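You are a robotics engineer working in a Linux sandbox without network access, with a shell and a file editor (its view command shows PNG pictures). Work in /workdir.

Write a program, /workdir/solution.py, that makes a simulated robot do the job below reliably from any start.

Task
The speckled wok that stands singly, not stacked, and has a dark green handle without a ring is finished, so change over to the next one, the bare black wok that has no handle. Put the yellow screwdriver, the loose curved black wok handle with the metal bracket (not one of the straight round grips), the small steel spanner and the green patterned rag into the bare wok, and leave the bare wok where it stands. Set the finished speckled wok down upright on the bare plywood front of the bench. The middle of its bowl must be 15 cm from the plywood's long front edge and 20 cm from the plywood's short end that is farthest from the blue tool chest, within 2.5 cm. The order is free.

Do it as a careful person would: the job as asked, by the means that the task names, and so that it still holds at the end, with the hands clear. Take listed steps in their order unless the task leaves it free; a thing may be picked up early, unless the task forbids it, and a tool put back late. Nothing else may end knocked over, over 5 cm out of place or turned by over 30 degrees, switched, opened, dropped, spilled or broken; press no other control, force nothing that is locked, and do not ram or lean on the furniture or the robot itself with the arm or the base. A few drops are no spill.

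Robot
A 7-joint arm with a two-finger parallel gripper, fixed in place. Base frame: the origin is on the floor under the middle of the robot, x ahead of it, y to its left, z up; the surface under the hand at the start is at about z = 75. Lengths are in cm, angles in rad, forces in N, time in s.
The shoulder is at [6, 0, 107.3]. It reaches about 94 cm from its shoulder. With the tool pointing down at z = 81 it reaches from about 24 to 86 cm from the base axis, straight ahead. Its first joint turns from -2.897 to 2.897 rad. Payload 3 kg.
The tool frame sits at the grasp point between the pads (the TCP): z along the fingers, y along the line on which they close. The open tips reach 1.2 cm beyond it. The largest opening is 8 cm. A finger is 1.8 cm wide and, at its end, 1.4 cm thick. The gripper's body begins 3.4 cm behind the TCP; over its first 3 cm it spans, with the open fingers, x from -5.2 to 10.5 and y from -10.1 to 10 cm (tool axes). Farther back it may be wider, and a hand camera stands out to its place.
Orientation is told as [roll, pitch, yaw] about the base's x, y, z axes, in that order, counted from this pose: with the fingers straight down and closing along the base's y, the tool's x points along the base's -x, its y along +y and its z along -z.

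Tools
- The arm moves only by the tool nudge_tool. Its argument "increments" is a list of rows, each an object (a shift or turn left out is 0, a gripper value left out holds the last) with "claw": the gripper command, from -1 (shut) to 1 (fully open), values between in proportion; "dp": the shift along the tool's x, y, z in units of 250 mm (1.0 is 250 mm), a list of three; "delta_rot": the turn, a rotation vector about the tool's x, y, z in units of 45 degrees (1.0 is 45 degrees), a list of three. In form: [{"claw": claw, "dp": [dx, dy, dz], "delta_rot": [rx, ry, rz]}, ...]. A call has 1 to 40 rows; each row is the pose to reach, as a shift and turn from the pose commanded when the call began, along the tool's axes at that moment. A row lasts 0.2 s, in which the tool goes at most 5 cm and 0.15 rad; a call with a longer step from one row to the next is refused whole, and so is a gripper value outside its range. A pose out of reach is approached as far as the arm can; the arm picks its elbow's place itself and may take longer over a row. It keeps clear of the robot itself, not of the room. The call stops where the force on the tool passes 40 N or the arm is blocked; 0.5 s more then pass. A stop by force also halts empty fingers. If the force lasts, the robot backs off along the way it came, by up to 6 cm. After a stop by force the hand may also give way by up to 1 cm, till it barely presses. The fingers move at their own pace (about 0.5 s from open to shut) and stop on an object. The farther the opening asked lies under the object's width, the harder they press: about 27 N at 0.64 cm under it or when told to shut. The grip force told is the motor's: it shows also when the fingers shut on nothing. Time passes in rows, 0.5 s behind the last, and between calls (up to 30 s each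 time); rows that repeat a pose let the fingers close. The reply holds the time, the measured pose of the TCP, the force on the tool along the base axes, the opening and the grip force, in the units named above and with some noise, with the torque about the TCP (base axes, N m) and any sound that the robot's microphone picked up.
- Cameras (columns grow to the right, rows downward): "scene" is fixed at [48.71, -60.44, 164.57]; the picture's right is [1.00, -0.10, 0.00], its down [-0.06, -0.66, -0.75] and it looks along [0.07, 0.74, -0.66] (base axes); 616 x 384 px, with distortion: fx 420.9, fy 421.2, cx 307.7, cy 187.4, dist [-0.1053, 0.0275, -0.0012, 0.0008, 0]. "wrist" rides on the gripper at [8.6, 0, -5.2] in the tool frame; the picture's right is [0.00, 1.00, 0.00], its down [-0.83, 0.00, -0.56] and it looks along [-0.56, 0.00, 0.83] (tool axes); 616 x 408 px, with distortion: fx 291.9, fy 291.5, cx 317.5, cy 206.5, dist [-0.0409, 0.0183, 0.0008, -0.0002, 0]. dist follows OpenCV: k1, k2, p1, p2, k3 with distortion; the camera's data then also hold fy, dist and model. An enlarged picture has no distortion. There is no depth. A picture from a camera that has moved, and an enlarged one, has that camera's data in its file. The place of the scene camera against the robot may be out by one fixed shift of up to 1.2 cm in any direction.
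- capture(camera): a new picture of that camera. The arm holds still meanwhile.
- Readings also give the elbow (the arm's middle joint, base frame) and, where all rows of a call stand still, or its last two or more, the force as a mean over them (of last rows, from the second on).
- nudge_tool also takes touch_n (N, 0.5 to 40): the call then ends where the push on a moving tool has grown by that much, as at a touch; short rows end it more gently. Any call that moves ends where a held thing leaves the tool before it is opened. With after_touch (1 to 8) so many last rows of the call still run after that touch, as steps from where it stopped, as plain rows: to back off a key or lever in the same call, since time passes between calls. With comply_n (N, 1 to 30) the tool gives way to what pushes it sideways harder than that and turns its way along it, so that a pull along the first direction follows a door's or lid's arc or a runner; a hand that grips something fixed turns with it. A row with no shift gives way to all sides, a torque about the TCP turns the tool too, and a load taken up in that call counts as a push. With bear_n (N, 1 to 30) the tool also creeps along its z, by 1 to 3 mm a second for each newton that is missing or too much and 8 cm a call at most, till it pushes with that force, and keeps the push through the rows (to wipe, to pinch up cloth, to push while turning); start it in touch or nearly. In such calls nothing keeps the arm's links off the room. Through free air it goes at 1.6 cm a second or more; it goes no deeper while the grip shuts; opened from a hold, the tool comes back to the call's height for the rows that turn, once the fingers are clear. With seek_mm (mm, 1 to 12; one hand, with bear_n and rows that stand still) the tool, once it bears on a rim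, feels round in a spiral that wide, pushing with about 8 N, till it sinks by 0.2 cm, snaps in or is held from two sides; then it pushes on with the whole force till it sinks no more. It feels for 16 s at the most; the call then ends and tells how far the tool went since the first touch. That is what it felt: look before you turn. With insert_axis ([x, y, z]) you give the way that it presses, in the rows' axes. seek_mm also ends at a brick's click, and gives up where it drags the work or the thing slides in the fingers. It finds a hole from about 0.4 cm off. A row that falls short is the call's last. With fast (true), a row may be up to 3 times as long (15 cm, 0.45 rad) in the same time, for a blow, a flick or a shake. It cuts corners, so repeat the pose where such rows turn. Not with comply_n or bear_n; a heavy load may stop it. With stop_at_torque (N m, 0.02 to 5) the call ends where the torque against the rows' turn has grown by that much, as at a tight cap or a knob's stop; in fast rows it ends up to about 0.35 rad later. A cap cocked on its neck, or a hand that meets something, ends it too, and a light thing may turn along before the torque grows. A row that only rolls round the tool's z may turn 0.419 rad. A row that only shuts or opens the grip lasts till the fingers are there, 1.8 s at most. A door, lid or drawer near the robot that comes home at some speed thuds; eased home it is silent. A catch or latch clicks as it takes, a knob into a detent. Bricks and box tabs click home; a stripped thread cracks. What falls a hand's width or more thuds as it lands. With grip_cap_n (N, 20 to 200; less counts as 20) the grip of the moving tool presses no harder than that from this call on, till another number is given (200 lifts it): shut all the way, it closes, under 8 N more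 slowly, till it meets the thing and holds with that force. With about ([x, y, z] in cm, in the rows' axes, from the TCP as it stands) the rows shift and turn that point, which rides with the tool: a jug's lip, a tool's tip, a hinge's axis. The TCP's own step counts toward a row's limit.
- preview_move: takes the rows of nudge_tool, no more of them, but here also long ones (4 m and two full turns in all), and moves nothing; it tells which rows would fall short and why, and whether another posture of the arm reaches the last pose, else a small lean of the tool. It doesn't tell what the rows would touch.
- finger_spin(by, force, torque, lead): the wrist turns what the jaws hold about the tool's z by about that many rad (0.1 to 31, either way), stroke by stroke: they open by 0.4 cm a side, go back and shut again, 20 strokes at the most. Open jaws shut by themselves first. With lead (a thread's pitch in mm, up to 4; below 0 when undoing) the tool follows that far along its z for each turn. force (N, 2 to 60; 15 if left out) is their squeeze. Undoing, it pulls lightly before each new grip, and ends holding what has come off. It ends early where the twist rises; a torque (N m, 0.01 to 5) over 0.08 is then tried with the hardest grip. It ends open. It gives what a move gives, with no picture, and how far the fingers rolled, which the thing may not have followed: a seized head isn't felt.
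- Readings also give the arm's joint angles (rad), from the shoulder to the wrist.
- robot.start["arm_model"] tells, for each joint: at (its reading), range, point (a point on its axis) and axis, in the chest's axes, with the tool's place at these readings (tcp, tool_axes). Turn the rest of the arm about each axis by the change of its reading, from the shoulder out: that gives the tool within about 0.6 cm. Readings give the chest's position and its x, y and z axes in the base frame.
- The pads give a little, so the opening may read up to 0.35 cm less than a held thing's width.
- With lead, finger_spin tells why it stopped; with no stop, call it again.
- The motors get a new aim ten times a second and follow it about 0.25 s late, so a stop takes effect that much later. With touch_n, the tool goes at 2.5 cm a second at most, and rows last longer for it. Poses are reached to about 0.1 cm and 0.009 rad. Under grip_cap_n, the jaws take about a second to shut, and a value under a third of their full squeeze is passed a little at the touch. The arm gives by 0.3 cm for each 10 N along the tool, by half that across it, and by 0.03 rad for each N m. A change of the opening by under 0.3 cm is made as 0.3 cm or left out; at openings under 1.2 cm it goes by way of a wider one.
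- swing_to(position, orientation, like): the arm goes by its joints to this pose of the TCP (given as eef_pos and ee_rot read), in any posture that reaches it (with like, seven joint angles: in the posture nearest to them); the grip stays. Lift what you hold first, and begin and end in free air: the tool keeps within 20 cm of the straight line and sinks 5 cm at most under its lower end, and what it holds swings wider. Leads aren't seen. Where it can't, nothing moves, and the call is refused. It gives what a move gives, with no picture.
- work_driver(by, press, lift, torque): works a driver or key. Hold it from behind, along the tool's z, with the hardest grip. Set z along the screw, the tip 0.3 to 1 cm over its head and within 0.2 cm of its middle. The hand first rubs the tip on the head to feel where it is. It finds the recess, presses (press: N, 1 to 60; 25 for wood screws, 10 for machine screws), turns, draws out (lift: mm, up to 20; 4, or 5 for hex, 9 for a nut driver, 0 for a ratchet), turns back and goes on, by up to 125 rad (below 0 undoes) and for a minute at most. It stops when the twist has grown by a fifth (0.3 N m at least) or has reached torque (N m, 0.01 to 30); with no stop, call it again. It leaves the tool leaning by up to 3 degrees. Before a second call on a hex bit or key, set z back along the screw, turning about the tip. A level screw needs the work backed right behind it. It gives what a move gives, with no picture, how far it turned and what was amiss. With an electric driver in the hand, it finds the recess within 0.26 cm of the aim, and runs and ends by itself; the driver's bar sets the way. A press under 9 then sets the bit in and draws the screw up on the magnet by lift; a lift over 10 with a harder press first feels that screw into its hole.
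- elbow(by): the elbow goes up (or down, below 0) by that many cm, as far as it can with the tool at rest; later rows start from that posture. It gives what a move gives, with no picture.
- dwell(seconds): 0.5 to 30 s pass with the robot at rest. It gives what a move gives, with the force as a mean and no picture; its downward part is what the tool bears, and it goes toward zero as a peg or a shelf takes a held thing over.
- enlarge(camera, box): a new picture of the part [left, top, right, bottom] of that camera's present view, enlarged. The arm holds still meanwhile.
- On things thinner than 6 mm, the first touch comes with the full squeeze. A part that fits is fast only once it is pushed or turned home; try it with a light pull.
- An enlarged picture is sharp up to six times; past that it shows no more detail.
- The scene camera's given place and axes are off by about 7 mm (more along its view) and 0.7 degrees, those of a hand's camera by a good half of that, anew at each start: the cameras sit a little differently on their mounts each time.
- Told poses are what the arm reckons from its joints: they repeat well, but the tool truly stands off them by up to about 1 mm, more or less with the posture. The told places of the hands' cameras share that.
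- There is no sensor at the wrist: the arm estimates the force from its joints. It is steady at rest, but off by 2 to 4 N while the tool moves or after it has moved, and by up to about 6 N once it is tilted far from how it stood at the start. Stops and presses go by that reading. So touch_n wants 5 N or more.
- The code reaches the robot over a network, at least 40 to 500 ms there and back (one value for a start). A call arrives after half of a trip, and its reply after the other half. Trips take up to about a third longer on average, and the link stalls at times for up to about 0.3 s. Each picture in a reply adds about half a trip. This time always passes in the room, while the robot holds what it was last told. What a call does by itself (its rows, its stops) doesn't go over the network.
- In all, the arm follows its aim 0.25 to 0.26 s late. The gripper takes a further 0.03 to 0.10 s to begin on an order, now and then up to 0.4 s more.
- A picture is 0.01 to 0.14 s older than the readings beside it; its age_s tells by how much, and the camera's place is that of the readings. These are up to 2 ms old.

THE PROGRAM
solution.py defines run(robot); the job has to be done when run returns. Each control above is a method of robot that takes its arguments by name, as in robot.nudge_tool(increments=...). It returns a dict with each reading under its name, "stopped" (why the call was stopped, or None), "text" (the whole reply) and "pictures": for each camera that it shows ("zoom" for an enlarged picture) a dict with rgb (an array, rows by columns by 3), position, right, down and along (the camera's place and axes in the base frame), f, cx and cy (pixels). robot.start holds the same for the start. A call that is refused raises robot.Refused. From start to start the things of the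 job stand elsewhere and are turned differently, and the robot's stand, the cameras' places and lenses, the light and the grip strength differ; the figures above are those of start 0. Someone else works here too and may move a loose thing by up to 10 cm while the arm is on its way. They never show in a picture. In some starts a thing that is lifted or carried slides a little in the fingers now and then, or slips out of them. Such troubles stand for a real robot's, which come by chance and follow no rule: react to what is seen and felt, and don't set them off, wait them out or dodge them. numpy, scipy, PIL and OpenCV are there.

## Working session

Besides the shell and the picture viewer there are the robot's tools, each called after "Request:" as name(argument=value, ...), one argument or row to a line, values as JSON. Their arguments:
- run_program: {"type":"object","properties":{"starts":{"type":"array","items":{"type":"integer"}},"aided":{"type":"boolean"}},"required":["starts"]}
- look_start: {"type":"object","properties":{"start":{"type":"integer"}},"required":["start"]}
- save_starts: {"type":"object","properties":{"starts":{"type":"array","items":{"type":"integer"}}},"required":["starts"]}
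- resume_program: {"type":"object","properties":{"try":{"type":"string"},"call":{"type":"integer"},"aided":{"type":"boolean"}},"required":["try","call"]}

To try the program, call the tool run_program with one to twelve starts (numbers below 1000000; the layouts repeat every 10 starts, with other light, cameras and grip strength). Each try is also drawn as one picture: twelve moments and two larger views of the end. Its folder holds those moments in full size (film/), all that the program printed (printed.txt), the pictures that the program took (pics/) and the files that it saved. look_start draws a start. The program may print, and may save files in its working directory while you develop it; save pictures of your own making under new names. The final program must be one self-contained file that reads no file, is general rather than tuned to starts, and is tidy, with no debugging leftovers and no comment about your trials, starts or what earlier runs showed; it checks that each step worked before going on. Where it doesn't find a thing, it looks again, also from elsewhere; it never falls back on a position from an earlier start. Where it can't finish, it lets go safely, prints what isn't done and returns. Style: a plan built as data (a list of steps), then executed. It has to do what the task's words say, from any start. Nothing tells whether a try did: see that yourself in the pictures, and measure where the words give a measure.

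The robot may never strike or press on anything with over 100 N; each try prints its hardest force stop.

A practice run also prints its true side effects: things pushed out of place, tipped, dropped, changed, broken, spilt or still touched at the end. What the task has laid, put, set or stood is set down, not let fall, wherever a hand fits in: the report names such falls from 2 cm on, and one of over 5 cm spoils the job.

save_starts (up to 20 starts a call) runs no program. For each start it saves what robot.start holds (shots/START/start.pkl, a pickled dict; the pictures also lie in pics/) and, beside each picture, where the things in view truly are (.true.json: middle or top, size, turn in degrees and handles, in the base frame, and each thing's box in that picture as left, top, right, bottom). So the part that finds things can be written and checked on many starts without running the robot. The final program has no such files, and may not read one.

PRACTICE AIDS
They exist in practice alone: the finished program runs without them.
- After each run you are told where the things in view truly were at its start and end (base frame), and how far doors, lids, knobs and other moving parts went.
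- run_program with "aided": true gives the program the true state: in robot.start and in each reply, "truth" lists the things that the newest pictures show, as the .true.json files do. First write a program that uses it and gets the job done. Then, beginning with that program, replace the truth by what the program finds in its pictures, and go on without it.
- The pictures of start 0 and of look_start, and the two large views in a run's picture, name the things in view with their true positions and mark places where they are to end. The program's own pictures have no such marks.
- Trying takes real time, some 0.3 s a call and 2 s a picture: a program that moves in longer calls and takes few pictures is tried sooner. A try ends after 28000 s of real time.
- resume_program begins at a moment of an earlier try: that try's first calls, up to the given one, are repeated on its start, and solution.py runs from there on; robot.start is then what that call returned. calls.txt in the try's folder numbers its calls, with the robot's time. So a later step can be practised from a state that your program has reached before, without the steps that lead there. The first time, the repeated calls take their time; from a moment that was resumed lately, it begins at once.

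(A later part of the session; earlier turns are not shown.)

View /workdir/out/s.png

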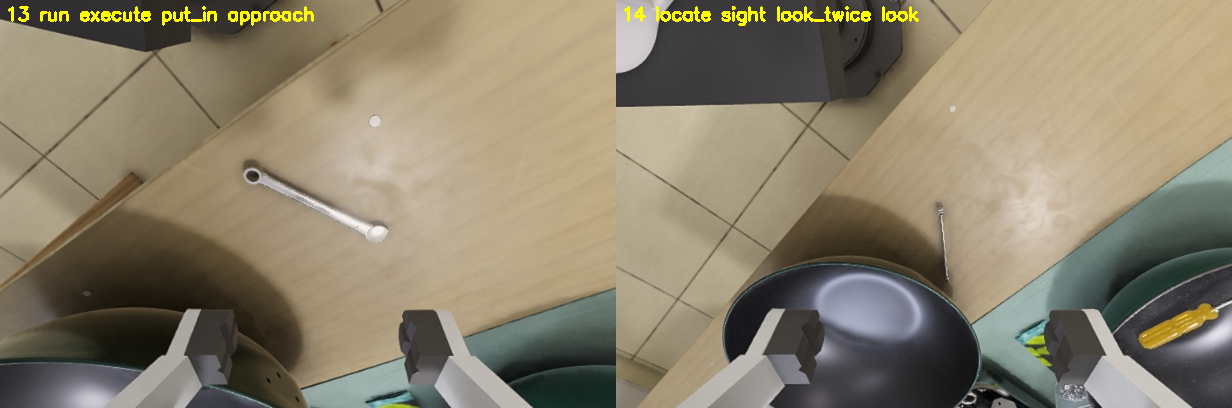

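```bash
cd /workdir; ls dev; wc -l dev/p_*.py; cat dev/build.sh
```

```text
a1.py
a2.py
build.sh
dbg.py
e1.py
e2.py
e3.py
e4.py
e5.py
e6.py
ev.sh
lg.sh
lib0.py
mont.py
n_span.py
n_span1.py
n_span2.py
off.py
p_arm.py
p_bench.py
p_clear.py
p_head.py
p_job.py
p_outline.py
p_scene.py
p_things.py
p_view.py
p_wok.py
rect.py
sheet.py
t_bench.py
t_c1.py
t_cast.py
t_col.py
t_crop.py
t_f.py
t_g.py
t_h.py
t_h10.py
t_h11.py
t_h12.py
t_h2.py
t_h3.py
t_h4.py
t_h5.py
t_h6.py
t_h7.py
t_h8.py
t_h9.py
t_hb.py
t_hull.py
t_mv.py
t_out.py
t_out2.py
t_s1.py
t_s2.py
t_s3.py
t_sp.py
t_th.py
t_tri.py
t_tri2.py
t_wok.py
t_wok2.py
x1.py
x2.py
x3.py
  191 dev/p_arm.py
   80 dev/p_bench.py
   53 dev/p_clear.py
   16 dev/p_head.py
  359 dev/p_job.py
   99 dev/p_outline.py
  195 dev/p_scene.py
  226 dev/p_things.py
  106 dev/p_view.py
  135 dev/p_wok.py
 1460 total
#!/bin/bash
cd /workdir/dev
cat p_head.py p_arm.py p_view.py p_outline.py p_wok.py p_bench.py p_things.py p_clear.py p_scene.py p_job.py "$@" > ../solution.py
python3 -m py_compile ../solution.py && wc -l ../solution.py
```

```bash
cd /workdir; cat dev/p_head.py dev/p_arm.py dev/p_view.py
```

```text
"""Change over from the finished speckled wok to the bare one.

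Lengths are in cm and angles in rad, in the robot's base frame.
"""
import math
from dataclasses import dataclass, replace
from itertools import islice, product
from typing import Callable

import cv2
import numpy as np
from scipy import fft, interpolate, ndimage, optimize, spatial
from scipy.spatial.transform import Rotation

UP = np.array([0.0, 0.0, 1.0])
BENCH_Z = 75.0


# ------------------------------------------------------------------ geometry

TOOL_DOWN = np.diag([-1.0, 1.0, -1.0])
CAMERA_AT = np.array([8.6, 0.0, -5.2])
CAMERA_PITCH = 0.597
TIP = 1.2


class Failed(Exception):
    """A step did not work."""


def wrap(angle):
    return (angle + math.pi) % (2 * math.pi) - math.pi


def heading(angle):
    return np.array([math.cos(angle), math.sin(angle), 0.0])


def bearing(vector):
    return math.atan2(vector[1], vector[0])


def at_height(point, z):
    return np.array([point[0], point[1], z], float)


def flat_distance(a, b):
    return math.hypot(a[0] - b[0], a[1] - b[1])


def tool_axes(yaw, pitch=0.0, roll=0.0):
    """Tool axes for a hand that faces `yaw`, with its camera behind it."""
    return Rotation.from_euler("xyz", [roll, pitch, yaw]).as_matrix() @ TOOL_DOWN


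def tool_angles(axes):
    roll, pitch, yaw = Rotation.from_matrix(axes @ TOOL_DOWN).as_euler("xyz")
    return yaw, pitch, roll


class Kinematics:
    """The arm's chain, for choosing poses and postures that it reaches with ease."""

    def __init__(self, start):
        model = start["arm_model"]
        chest, axes = np.array(start["chest position"]), np.array(start["chest axes"]).T
        self.zero = np.array(model["at"])
        self.low, self.high = np.array(model["range"]).T
        self.points = np.array(model["point"]) @ axes.T + chest
        self.axes = np.array(model["axis"]) @ axes.T
        self.axes /= np.linalg.norm(self.axes, axis=1, keepdims=True)
        self.tcp = axes @ np.array(model["tcp"]) + chest
        self.tool = Rotation.from_matrix(axes @ np.array(model["tool_axes"]).T).as_matrix()
        self.shoulder = self.points[1]

    def forward(self, joints):
        turn, shift, points, axes = np.eye(3), np.zeros(3), [], []
        for point, axis, angle in zip(self.points, self.axes, joints - self.zero):
            points.append(turn @ point + shift)
            axes.append(turn @ axis)
            own = cv2.Rodrigues(axis * angle)[0]
            shift = shift + turn @ (point - own @ point)
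            turn = turn @ own
        tcp, axes = turn @ self.tcp + shift, np.array(axes)
        jacobian = np.vstack([np.cross(axes, tcp - np.array(points)).T / 30.0, axes.T])
        return tcp, turn @ self.tool, jacobian

    def twist(self, position, axes):
        """The hand's yaw against the arm's bearing, counted within the wrist's range."""
        middle = -(self.low[6] + self.high[6]) / 2
        return wrap(tool_angles(axes)[0] - bearing(position - self.shoulder) - middle) + middle

    def solve(self, position, axes):
        """An elbow-up posture for this pose, or None if it lies too near the arm's limits."""
        joints = np.array([bearing(position - self.shoulder), 0.3, 0.0, 1.8, 0.0, 1.1,
                           -self.twist(position, axes)])
        low, high = self.low + 0.06, self.high - 0.06
        low[3] = 0.55
        for step in range(70):
            tcp, tool, jacobian = self.forward(joints)
            miss = np.concatenate([(position - tcp) / 30.0, cv2.Rodrigues(axes @ tool.T)[0].ravel()])
            if step > 8 and np.linalg.norm(miss) < 2e-3:
                return joints
            inverse = jacobian.T @ np.linalg.inv(jacobian @ jacobian.T + 2e-3 * np.eye(6))
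            ease = -joints * np.array([0, 0, 0.4, 0, 0.1, 0, 0]) * (step < 25)
            change = inverse @ miss + ease - inverse @ (jacobian @ ease)
            joints = np.clip(joints + change / max(1.0, np.abs(change).max() / 0.4), low, high)
        return None


# ----------------------------------------------------------------------- arm

class Arm:
    """Moves to poses in the base frame, and keeps the newest readings."""

    def __init__(self, robot):
        self.robot = robot
        self.chain = Kinematics(robot.start)
        self.claw = 1.0
        self.note(robot.start)

    def note(self, reply):
        self.position = np.array(reply["eef_pos"], float)
        roll, pitch, yaw = reply["ee_rot"]
        self.axes = tool_axes(yaw, pitch, roll)
        self.joints = np.array(reply["joint angles"], float)
        self.force = np.array(reply["ft_force"], float)
        self.opening, self.squeeze = reply["opening"], reply["grip_force"]
        self.stopped = reply["stopped"]
        return self.stopped is None

    def path(self, position, axes, pace):
        """Poses from here to there, eased at both ends, with the wrist inside its range."""
        start = np.array(tool_angles(self.axes))
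        turn = np.array(tool_angles(axes)) - start
        turn[0] = (wrap(bearing(position - self.chain.shoulder) - bearing(self.position - self.chain.shoulder))
                   + self.chain.twist(position, axes) - self.chain.twist(self.position, self.axes))
        shift = position - self.position
        count = max(1, math.ceil(1.3 * max(np.linalg.norm(shift) / pace, np.abs(turn).sum() / 0.13)))
        shares = np.arange(1, count + 1) / count
        shares -= 0.28 * np.sin(2 * math.pi * shares) / (2 * math.pi)
        return [(self.position + share * shift, tool_axes(*(start + share * turn))) for share in shares]

    def follow(self, poses, **options):
        """Run through the poses; False if the arm was stopped on the way."""
        while poses:
            rows = []
            for position, axes in poses[:40]:
                turn = Rotation.from_matrix(self.axes.T @ axes).as_rotvec()
                if rows and np.linalg.norm(turn) > 2.6:
                    break
                rows.append({"claw": self.claw,
                             "dp": (self.axes.T @ (position - self.position) / 25.0).tolist(),
                             "delta_rot": (turn / (math.pi / 4)).tolist()})
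            poses = poses[len(rows):]
            if not self.note(self.robot.nudge_tool(increments=rows, **options)):
                return False
        return True

    def move(self, position, axes=None, pace=4.0, **options):
        axes = self.axes if axes is None else axes
        return self.follow(self.path(np.array(position, float), axes, pace), **options)

    def go(self, position, axes=None, pace=4.0):
        """A move that has to arrive."""
        if not self.move(position, axes, pace):
            raise Failed(f"the arm was stopped ({self.stopped})")

    def feel_down(self, position, axes, highest):
        """Go down gently until the hand touches something or arrives; True if it ends at `highest` or lower."""
        slow_from = at_height(position, highest + 1.0)
        for touch in (6, 8):
            if self.position[2] < slow_from[2] + 0.3 or self.move(slow_from, axes, pace=0.5, touch_n=touch):
                self.move(position, axes, pace=0.22, touch_n=touch)
            if self.position[2] <= highest:
                return True
            self.move(self.position + 0.8 * UP, axes, pace=0.5)
        return False

    def fingers(self, opening, rows=2, **options):
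        self.claw = float(np.clip(opening / 4.0 - 1.0, -1.0, 1.0))
        return self.note(self.robot.nudge_tool(increments=[{"claw": self.claw}] * rows, **options))

    def rise(self, z):
        if self.position[2] < z - 0.5:
            return self.move(at_height(self.position, z))
        return True

    def reaches(self, position, axes):
        return self.chain.solve(position, axes) is not None

    def travel(self, position, axes):
        """Take the empty hand through free air to a pose, arriving with the elbow up."""
        posture = self.chain.solve(position, axes)
        if posture is None:
            raise Failed("a pose is out of reach")
        yaw, pitch, roll = tool_angles(axes)
        try:
            self.note(self.robot.swing_to(position=position.tolist(), orientation=[roll, pitch, yaw],
                                          like=posture.tolist()))
        except self.robot.Refused:
            self.move(position, axes)
        if self.stopped:
            raise Failed(f"the arm was stopped ({self.stopped})")

    def picture(self):
        return self.robot.capture(camera="wrist")["pictures"]["wrist"]


# ------------------------------------------------------------------ pictures

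class Patch:
    """A level grid of places on or over the bench."""

    def __init__(self, centre, reach, cell, turn=0.0):
        self.centre, self.cell, self.turn = at_height(centre, 0.0), cell, turn
        columns, rows = np.round(np.broadcast_to(reach, 2) / cell).astype(int)
        across, along = np.mgrid[-rows:rows + 1, -columns:columns + 1, 0:1][:2] * cell
        self.points = self.centre + along * heading(turn) + across * heading(turn + math.pi / 2)
        self.shape = self.points.shape[:2]


class Mount:
    """The hand camera's errors: how it sits on the hand, and its colour cast."""

    def __init__(self):
        self.error = np.zeros(6)
        self.cast = np.zeros(3, np.float32)


class View:
    """One picture of the hand camera, with the fingers masked out."""

    def __init__(self, picture, tcp, tool, opening, mount):
        self.picture, self.mount = picture, mount
        self.told = np.array([picture["right"], picture["down"], picture["along"]], float).T
        self.logs = np.log(picture["rgb"].astype(np.float32) + 12.0)
        self.grey = np.log(picture["rgb"].astype(np.float32).mean(axis=2) + 12.0)
        self.free = np.ones(self.grey.shape, np.float32)
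        pad = [(x, y, z) for x in (-1.1, 1.1) for y in (-0.3, 1.6) for z in (-1.2, 1.45)]
        stem = [(x, y, z) for x in (-1.3, 1.3) for y, z in ((0.2, -0.6), (1.8, -0.2), (0.4, -3.2), (3.0, -3.0))]
        for side in (-1, 1):
            for part in (pad, stem):
                corners = (np.array(part) + [0, opening / 2, 0]) * [1, side, 1]
                outline = cv2.convexHull(self.project(tcp + corners @ tool.T).astype(np.int32))
                cv2.fillConvexPoly(self.free, outline, 0.0)

    def pose(self, error=None):
        error = self.mount.error if error is None else error
        return self.picture["position"] + self.told @ error[:3], self.told @ cv2.Rodrigues(error[3:])[0]

    def distort(self, x, y):
        k1, k2, p1, p2, k3 = self.picture.get("dist", np.zeros(5))
        r2 = x * x + y * y
        gain = 1 + r2 * (k1 + r2 * (k2 + r2 * k3))
        return (x * gain + 2 * p1 * x * y + p2 * (r2 + 2 * x * x),
                y * gain + p1 * (r2 + 2 * y * y) + 2 * p2 * x * y)

    def project(self, points):
        position, axes = self.pose()
        local = (points - position) @ axes
        depth = np.maximum(local[..., 2], 1e-3)
        x, y = self.distort(np.clip(local[..., 0] / depth, -3, 3), np.clip(local[..., 1] / depth, -3, 3))
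        f = self.picture["f"]
        return np.stack([self.picture["cx"] + f * x, self.picture["cy"] + self.picture.get("fy", f) * y], axis=-1)

    def rays(self, pixels):
        """Lines of sight through these pixels, in the camera's own axes."""
        f = self.picture["f"]
        seen = (np.asarray(pixels, float) - [self.picture["cx"], self.picture["cy"]]) / [f, self.picture.get("fy", f)]
        true = seen.copy()
        for _ in range(4):
            true += seen - np.stack(self.distort(true[..., 0], true[..., 1]), axis=-1)
        return np.concatenate([true, np.ones_like(true[..., :1])], axis=-1)

    def on_level(self, rays, z, error=None):
        position, axes = self.pose(error)
        rays = rays @ axes.T
        return position + rays * ((z - position[2]) / rays[..., 2])[..., None]

    def sample(self, image, points):
        """The image's values at these places (rows by columns by 3), and which of them are in sight."""
        pixels = self.project(points).astype(np.float32)
        values = cv2.remap(image, pixels, None, cv2.INTER_LINEAR, borderMode=cv2.BORDER_REPLICATE)
        return values, cv2.remap(self.free, pixels, None, cv2.INTER_LINEAR) > 0.99

    def level(self, image, patch, z):
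        """The image laid onto a patch at height z, smoothed to the patch's cells."""
        size = patch.cell * self.picture["f"] / np.linalg.norm(self.pose()[0] - at_height(patch.centre, z))
        if size > 1.5:
            image = cv2.GaussianBlur(image, (0, 0), 0.4 * size)
        return self.sample(image, patch.points + z * UP)

    def colours(self):
        """Red against green, blue against green and brightness, as logarithms, free of the colour cast."""
        logs = cv2.GaussianBlur(self.logs, (0, 0), 0.8) - self.mount.cast
        return np.dstack([logs[..., 0] - logs[..., 1], logs[..., 2] - logs[..., 1], self.grey])

    def cast(self):
        """The colour cast, as it shows on the grey fingers."""
        fingers = ndimage.binary_erosion(self.free < 0.5, iterations=6)
        logs = self.logs[fingers & (self.grey >= np.percentile(self.grey[fingers], 60))]
        return np.median(logs - logs[:, 1:2], axis=0)


def correlate(image, kernel):
    return cv2.filter2D(image.astype(np.float32), -1, kernel.astype(np.float32), borderType=cv2.BORDER_CONSTANT)


def peaks(score, spacing, least):
    """Row and column of the score's local maxima, best first."""
    found = np.argwhere((score == ndimage.maximum_filter(score, spacing)) & (score > least))
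    return sorted(map(tuple, found), key=lambda cell: -score[cell])
```

```bash
cd /workdir; cat dev/p_job.py
```

```text
# ----------------------------------------------------------------------- job

CARRY_Z = 90.0
CLEAR_Z = 98.0
ATTEMPTS = 9


@dataclass
class Thing:
    """How a small thing is found, taken and laid into the bare wok."""
    name: str
    find: Callable
    heights: tuple  # levels at which it is looked for
    least: float  # score from which a sighting counts
    sure: float  # score from which the search ends
    openings: tuple  # of the fingers on the way down: as a rule, and where room is short
    held: tuple  # range of the opening while it is held
    above: float  # height of the grasp over the sighting
    slack: float  # how much higher than that the fingers still get it
    flat: bool  # taken with the finger tips down on its support
    skew: float  # how far a grasp may be turned from square
    lane: float  # its place in the wok, sideways from the middle
    rests: float  # height at which it comes to rest there


@dataclass
class Grasp:
    """A pose of the hand, and the opening with which the fingers go in and out."""
    position: np.ndarray
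    axes: np.ndarray
    opening: float

    def back(self, distance):
        return self.position - distance * self.axes[:, 2]


class Job:
    """The steps of the job; each checks its own result and raises Failed if it cannot get there."""

    def __init__(self, robot):
        self.arm = Arm(robot)
        self.scene = Scene(self.arm)
        self.grasp = None

    def survey(self):
        self.arm.rise(110)
        self.scene.survey()

    def shut(self, grasp, held):
        """Shut the fingers, a little higher if they jam, and check that they got something of the right width."""
        arm = self.arm
        for _ in range(3):
            self.grasp = replace(grasp, position=arm.position)
            if arm.fingers(0.0, rows=5):
                break
            arm.claw = arm.opening / 4.0 - 1.0
            arm.move(arm.position + 0.35 * UP, grasp.axes)
        if arm.claw > -1.0 or not self.holds(held):
            raise Failed("the fingers did not get it")

    def holds(self, held):
        """Whether the opening is in this range once the fingers press."""
        if self.arm.squeeze < 2.0:
            self.arm.fingers(0.0, rows=4)
        return held[0] < self.arm.opening < held[1]

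    def release(self, opening):
        """Open the fingers and draw them out along their length."""
        arm, self.grasp = self.arm, None
        arm.fingers(opening, rows=3)
        arm.move(arm.position - 3 * arm.axes[:, 2], pace=1)
        arm.move(arm.position - 11 * arm.axes[:, 2])

    def clear_hand(self):
        """Set down what the hand still holds, and take the open hand up."""
        arm, grasp = self.arm, self.grasp
        if grasp and arm.opening > 0.12:
            if arm.position[2] > CARRY_Z - 3:
                arm.move(at_height(arm.position, CARRY_Z), pace=2)
                arm.move(at_height(grasp.position, CARRY_Z), grasp.axes, pace=2)
            arm.move(at_height(arm.position, grasp.position[2]), pace=0.3, touch_n=10)
        if grasp and arm.position[2] < CARRY_Z - 3:
            self.release(grasp.opening)
        self.grasp = None
        arm.rise(CLEAR_Z)
        if arm.opening < 7.5:
            arm.fingers(8.0)

    # small things

    def put_in(self, thing):
        """Lay a thing into the bare wok, wherever it is or ends up on the way. One that fell in is laid anew."""
        scene, hints, tried, last, least, lifted = self.scene, [], [], None, thing.least, False
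        for _ in range(ATTEMPTS):
            seen, views = scene.locate(thing, hints, least)
            if not seen:
                raise Failed("it was not found")
            if scene.in_bare_wok(seen.place) and not lifted:
                return
            unmoved = last and same_pose(last, seen)
            hints, last = [seen.place], seen
            try:
                grasp = self.choose_grasp(thing, seen, views, tried)
                if not self.approach(thing, seen, grasp) and not unmoved:
                    raise Failed("it is no longer where it was seen")
                tried.append(grasp)
                self.take(thing, grasp)
                tried.pop()
                lifted = True
                self.lift(thing, grasp)
                self.lay(thing, seen, grasp)
                if self.lies_in_wok(thing):
                    return
                hints, least, lifted = [at_height(scene.bare.centre, thing.rests)], thing.sure, False
                trouble = "it does not show in the bare wok"
            except Failed as failure:
                trouble = str(failure)
                if flat_distance(self.arm.position, seen.place) > 9:
                    hints.insert(0, at_height(self.arm.position, seen.place[2]))
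            print(f"{thing.name}: {trouble}")
            self.clear_hand()
        raise Failed(trouble)

    def choose_grasp(self, thing, seen, views, tried):
        """The reachable grasp that is squarest, keeps the hand best clear and is unlike those that failed."""
        woks, clutter, least, best = self.scene.woks, self.scene.clutter(views), math.inf, None
        for cost, grasp in sorted(self.grasps(thing, seen), key=lambda option: option[0]):
            if cost >= least:
                break
            gap = clearance(grasp.position, grasp.axes, woks)
            body, finger = crowding(grasp.position, grasp.axes, grasp.opening, clutter)
            cost += 1.5 * max(0, 1.5 - gap) + 4 * (gap < 0.3) + (10 * body + 5 * finger) * (1 + len(tried))
            cost += sum(likeness(grasp, other) for other in tried)
            if gap > -0.3 and cost < least and all(self.arm.reaches(at_height(grasp.position, z), grasp.axes)
                                                   for z in (grasp.position[2], CARRY_Z + 3)):
                least, best = cost, grasp
        if not best:
            raise Failed("the hand cannot get at it")
        return best

    def grasps(self, thing, seen):
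        """The ways to take a thing, each with how awkward it is."""
        skews = [0.26 * step for step in range(-6, 7) if 0.26 * abs(step) <= thing.skew]
        for flip, skew, pitch in product((0, math.pi), skews, (0.0, -0.25, 0.25, -0.42, 0.45, 0.7)):
            axes = tool_axes(seen.yaw + flip + skew, pitch)
            awkward = (abs(skew) + 1.2 * skew ** 2 + (14 if thing.flat else 7) * abs(pitch)
                       + 0.15 * abs(self.arm.chain.twist(seen.place, axes) - 0.3))
            for grip, (narrow, opening) in product(seen.grips, enumerate(thing.openings)):
                opening = min(opening + 1.5 * abs(skew), 7.5)
                floor = ground(finger_tips(grip, axes, opening), self.scene.woks).max() + TIP
                raised = max(0.0, floor + 0.45 * (not thing.flat) - grip[2] - thing.above)
                poor = 0.2 * flat_distance(grip, seen.grips[0]) + 0.6 * (seen.grips[0][2] - grip[2])
                if raised < 2.0:
                    yield (awkward + poor + 0.8 * narrow + (4 if thing.flat else 1) * raised,
                           Grasp(grip + (thing.above + raised) * UP, axes, opening))

    def approach(self, thing, seen, grasp):
        """Bring the open fingers over the thing, and tell whether it still lies there."""
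        arm, ahead = self.arm, heading(tool_angles(grasp.axes)[0])
        lookout = grasp.position + min(0.0, (seen.place - grasp.position) @ ahead - 1.5) * ahead
        arm.travel(at_height(grasp.position, CARRY_Z + 3), grasp.axes)
        arm.fingers(grasp.opening)
        arm.go(at_height(lookout, max(grasp.position[2] + 7, BENCH_Z + 11)), grasp.axes)
        again = self.scene.find(thing, [self.scene.view()], seen.place, 4, [seen.place[2]])
        return bool(again) and again.score >= thing.least and same_pose(seen, again)

    def take(self, thing, grasp):
        """Feel down to the grasp and shut the fingers."""
        arm, position, axes = self.arm, grasp.position, grasp.axes
        arm.go(at_height(position, arm.position[2] - 1.5), axes)
        if not arm.feel_down(position - 1.2 * thing.flat * UP, axes, position[2] + thing.slack):
            raise Failed("the hand met something on its way down")
        if arm.stopped and thing.flat:
            arm.move(arm.position + 0.12 * UP, axes)
        elif arm.stopped:
            arm.move(position, axes, pace=0.15, touch_n=14)
        self.shut(grasp, thing.held)

    def lift(self, thing, grasp):
        self.arm.move(at_height(grasp.position, CARRY_Z), grasp.axes, pace=2)
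        if self.arm.stopped or not self.holds(thing.held):
            raise Failed("it was lost while lifting")

    def lay(self, thing, seen, grasp):
        """Carry the thing into the bare wok, as level as there is room for, and let it go low."""
        arm, scene, (taken, pitch, _) = self.arm, self.scene, tool_angles(grasp.axes)
        yaw = min((bearing(scene.back), bearing(-scene.back)),
                  key=lambda angle: abs(arm.chain.twist(scene.bare.centre, tool_axes(angle)) - 0.3))
        axes, ahead = tool_axes(yaw, np.clip(pitch, -0.15, 0.35)), (seen.place - grasp.position) @ heading(taken)
        offset = thing.lane * scene.along - np.clip(0.6 * ahead, -3, 3) * heading(yaw)
        arm.go(at_height(scene.bare.centre + offset, CARRY_Z), axes, pace=3)
        spot = scene.find_bare().centre + offset
        if flat_distance(spot, arm.position) > 0.3 or arm.position[2] > CARRY_Z + 1:
            arm.go(at_height(spot, CARRY_Z), axes, pace=3)
        down = self.holds(thing.held) and arm.feel_down(at_height(spot, BENCH_Z + 1.2), axes, thing.rests + 3.0)
        if not self.holds(thing.held):
            raise Failed("it was lost on the way")
        if not down:
            raise Failed("it could not be lowered into the wok")
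        self.release(max(arm.opening + 1.6, thing.openings[0] / 2))
        self.clear_hand()

    def lies_in_wok(self, thing):
        arm, scene = self.arm, self.scene
        arm.go(at_height(scene.bare.centre, CLEAR_Z), tool_axes(tool_angles(arm.axes)[0], 0.25))
        seen = scene.find(thing, [scene.view()], scene.bare.centre, 8, [thing.rests])
        return bool(seen) and seen.score >= thing.least and scene.in_bare_wok(seen.place)

    # the finished wok

    def move_wok(self):
        """Draw the finished wok clear of its neighbours, carry it to its place, and set it right if need be."""
        scene, trouble = self.scene, "it did not come to its place"
        expected, handle_failures = scene.finished.centre, 0
        for _ in range(ATTEMPTS + 3):
            wok = scene.find_finished(expected)
            way = scene.goal - wok.centre
            miss = np.linalg.norm(way)
            if miss < 1.2:
                return
            by_rim = miss < 5 or handle_failures > 2 or not self.can_carry(wok)
            shift = way * min(1.0, 10 / miss) if by_rim else way
            try:
                (self.draw if by_rim else self.carry)(wok, shift)
                expected = wok.centre + shift
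            except Failed as failure:
                trouble, expected = str(failure), wok.centre
                handle_failures += not by_rim
                print(f"speckled wok: {trouble}")
                if self.grasp:
                    expected = wok.centre + at_height(self.arm.position - self.grasp.position, 0.0)
            self.clear_hand()
        raise Failed(trouble)

    @staticmethod
    def handle_grasp(centre, handle):
        """Deep across the handle's root, leaning so that the hand's body bears on the handle."""
        return Grasp(at_height(centre + 18.9 * heading(handle), BENCH_Z + 5.8), tool_axes(handle, 0.3), 5.5)

    def can_carry(self, wok):
        """Whether the wok stands out of the clutter at the bench's back, with room for the hand at its handle."""
        scene, grasp = self.scene, self.handle_grasp(wok.centre, wok.handle)
        return ((wok.centre - scene.seam) @ scene.back < 12
                and clearance(grasp.position, grasp.axes, scene.others + [scene.bare]) >= 1.5
                and all(self.arm.reaches(grasp.back(distance), grasp.axes) for distance in (0, 15)))

    def reach_in(self, wok, grasp, held):
        """Check from above that the wok still stands there, go in along the fingers and shut them."""
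        arm = self.arm
        arm.travel(grasp.back(15), grasp.axes)
        arm.fingers(grasp.opening)
        again = fit_rim([self.scene.view()], wok.centre, (wok.radius, wok.depth))
        if not again or again.share < 0.4 or flat_distance(again.centre, wok.centre) > 0.9:
            raise Failed("it is no longer where it was seen")
        arm.go(grasp.back(6), grasp.axes)
        arm.move(grasp.position, grasp.axes, pace=0.5, touch_n=12)
        if np.linalg.norm(arm.position - grasp.position) > 0.7:
            arm.move(grasp.back(10), grasp.axes)
            raise Failed("the hand met something on its way down")
        self.shut(grasp, held)

    def draw(self, wok, shift):
        """Slide the wok a short way over the bench by its rim."""
        arm, neighbours, options = self.arm, self.scene.others + [self.scene.bare], []
        for pushing, side, aside in product((0, 1), (1, -1), (0.0, -0.4, 0.4)):
            spoke = bearing(shift) + pushing * math.pi + aside
            position = at_height(wok.centre + (wok.radius - 0.3) * heading(spoke), BENCH_Z + wok.depth - 0.9)
            grasp = Grasp(position, tool_axes(spoke - side * math.pi / 2, 0.0, -0.4 * side), 4.0)
            poses = [grasp.back(15), position, position + shift]
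            if abs(wrap(spoke - wok.handle)) > 0.8 and all(arm.reaches(pose, grasp.axes) for pose in poses):
                gap = min(clearance(pose, grasp.axes, neighbours) for pose in poses)
                twist = abs(arm.chain.twist(position, grasp.axes) - 0.3)
                options.append((1.5 * pushing + 2 * abs(aside) - 2 * gap + 0.2 * twist, grasp))
        if not options:
            raise Failed("its rim is out of reach")
        grasp = min(options, key=lambda option: option[0])[1]
        self.reach_in(wok, grasp, (0.1, 1.5))
        arm.go(grasp.position + shift + 0.3 * UP, grasp.axes, pace=min(1.0, np.linalg.norm(shift) / 5))
        self.release(grasp.opening)

    def carry(self, wok, shift):
        """Lift the wok by its handle, carry it low and set it down."""
        arm, lift, goal = self.arm, 3.2 * UP, wok.centre + shift
        for turn in (0.0, 0.3, -0.3, 0.6, -0.6, 1.0, -1.0, 1.5, -1.5):
            end = self.handle_grasp(goal, wok.handle + turn)
            tail = goal + (wok.radius + 18) * heading(wok.handle + turn)
            if arm.reaches(end.position, end.axes) and all(flat_distance(tail, other.centre) > other.radius + 2
                                                           for other in self.scene.others + [self.scene.bare]):
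                break
        else:
            raise Failed("there is no room for its handle at the new place")
        grasp = self.handle_grasp(wok.centre, wok.handle)
        self.reach_in(wok, grasp, (0.3, 3.3))
        arm.go(grasp.position + lift, grasp.axes, pace=0.7)
        arm.go(end.position + lift, end.axes, pace=1.5)
        arm.go(at_height(end.position, self.grasp.position[2] - 0.3), end.axes, pace=0.5)
        self.release(grasp.opening)


def likeness(grasp, other):
    """How alike two grasps are, in their place and in the line on which the fingers close."""
    apart = flat_distance(grasp.position, other.position)
    return 1.5 * (apart < 1.4) + 1.5 * (apart < 5 and abs(grasp.axes[:, 1] @ other.axes[:, 1]) > 0.98)


def same_pose(seen, again):
    """Whether two sightings agree well enough for the same grasp."""
    offset = again.place - seen.place
    return (abs(offset @ heading(seen.yaw)) < 2.0 and abs(offset @ heading(seen.yaw + math.pi / 2)) < 0.8
            and abs(math.sin(again.yaw - seen.yaw)) < 0.2)


# ---------------------------------------------------------------------- plan

SPANNER = Thing("spanner", find_spanner, heights=(75.35,), least=0.3, sure=0.36, openings=(4.2, 2.8),
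                held=(0.25, 1.9), above=0.85, slack=0.5, flat=True, skew=1.1, lane=-0.5, rests=75.6)
SCREWDRIVER = Thing("screwdriver", find_screwdriver, heights=tuple(np.arange(75.8, 84, 0.4)), least=0.5, sure=0.7,
                    openings=(5.0, 3.8), held=(1.2, 2.8), above=-0.4, slack=1.3, flat=False, skew=0.8,
                    lane=2.0, rests=77.2)
LOOSE_HANDLE = Thing("loose handle", find_handle, heights=tuple(np.arange(76.4, 84.5, 0.8)), least=0.6, sure=0.69,
                     openings=(4.5, 3.9), held=(1.2, 3.3), above=-0.3, slack=1.5, flat=False, skew=0.6,
                     lane=-2.3, rests=79.3)
RAG = Thing("rag", find_rag, heights=tuple(np.arange(75.4, 84, 0.6)), least=0.28, sure=0.4, openings=(7.5, 4.5),
            held=(0.12, 5.0), above=0.8, slack=1.5, flat=True, skew=1.6, lane=2.0, rests=79.5)

# The spanner lies on the plywood, the screwdriver in the finished wok, and that wok and the handle hem in the rag.
PLAN = [("put the spanner into the bare wok", Job.put_in, SPANNER),
        ("put the screwdriver into the bare wok", Job.put_in, SCREWDRIVER),
        ("set the speckled wok on the plywood", Job.move_wok),
        ("put the loose handle into the bare wok", Job.put_in, LOOSE_HANDLE),
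        ("put the rag into the bare wok", Job.put_in, RAG),
        ("check the speckled wok's place", Job.move_wok)]


def execute(job, steps):
    """Carry out the steps in order; returns those that did not work."""
    left = []
    for step in steps:
        name, action, *arguments = step
        try:
            action(job, *arguments)
            print(f"done: {name}")
        except (Failed, job.arm.robot.Refused) as failure:
            print(f"failed: {name}: {failure}")
            left.append(step)
        job.clear_hand()
    return left


def run(robot):
    job, survey = Job(robot), [("survey the bench", Job.survey)]
    if execute(job, execute(job, survey)):
        left = PLAN
    else:
        left = execute(job, execute(job, PLAN))
    for name, *_ in left:
        print(f"NOT DONE: {name}")
```

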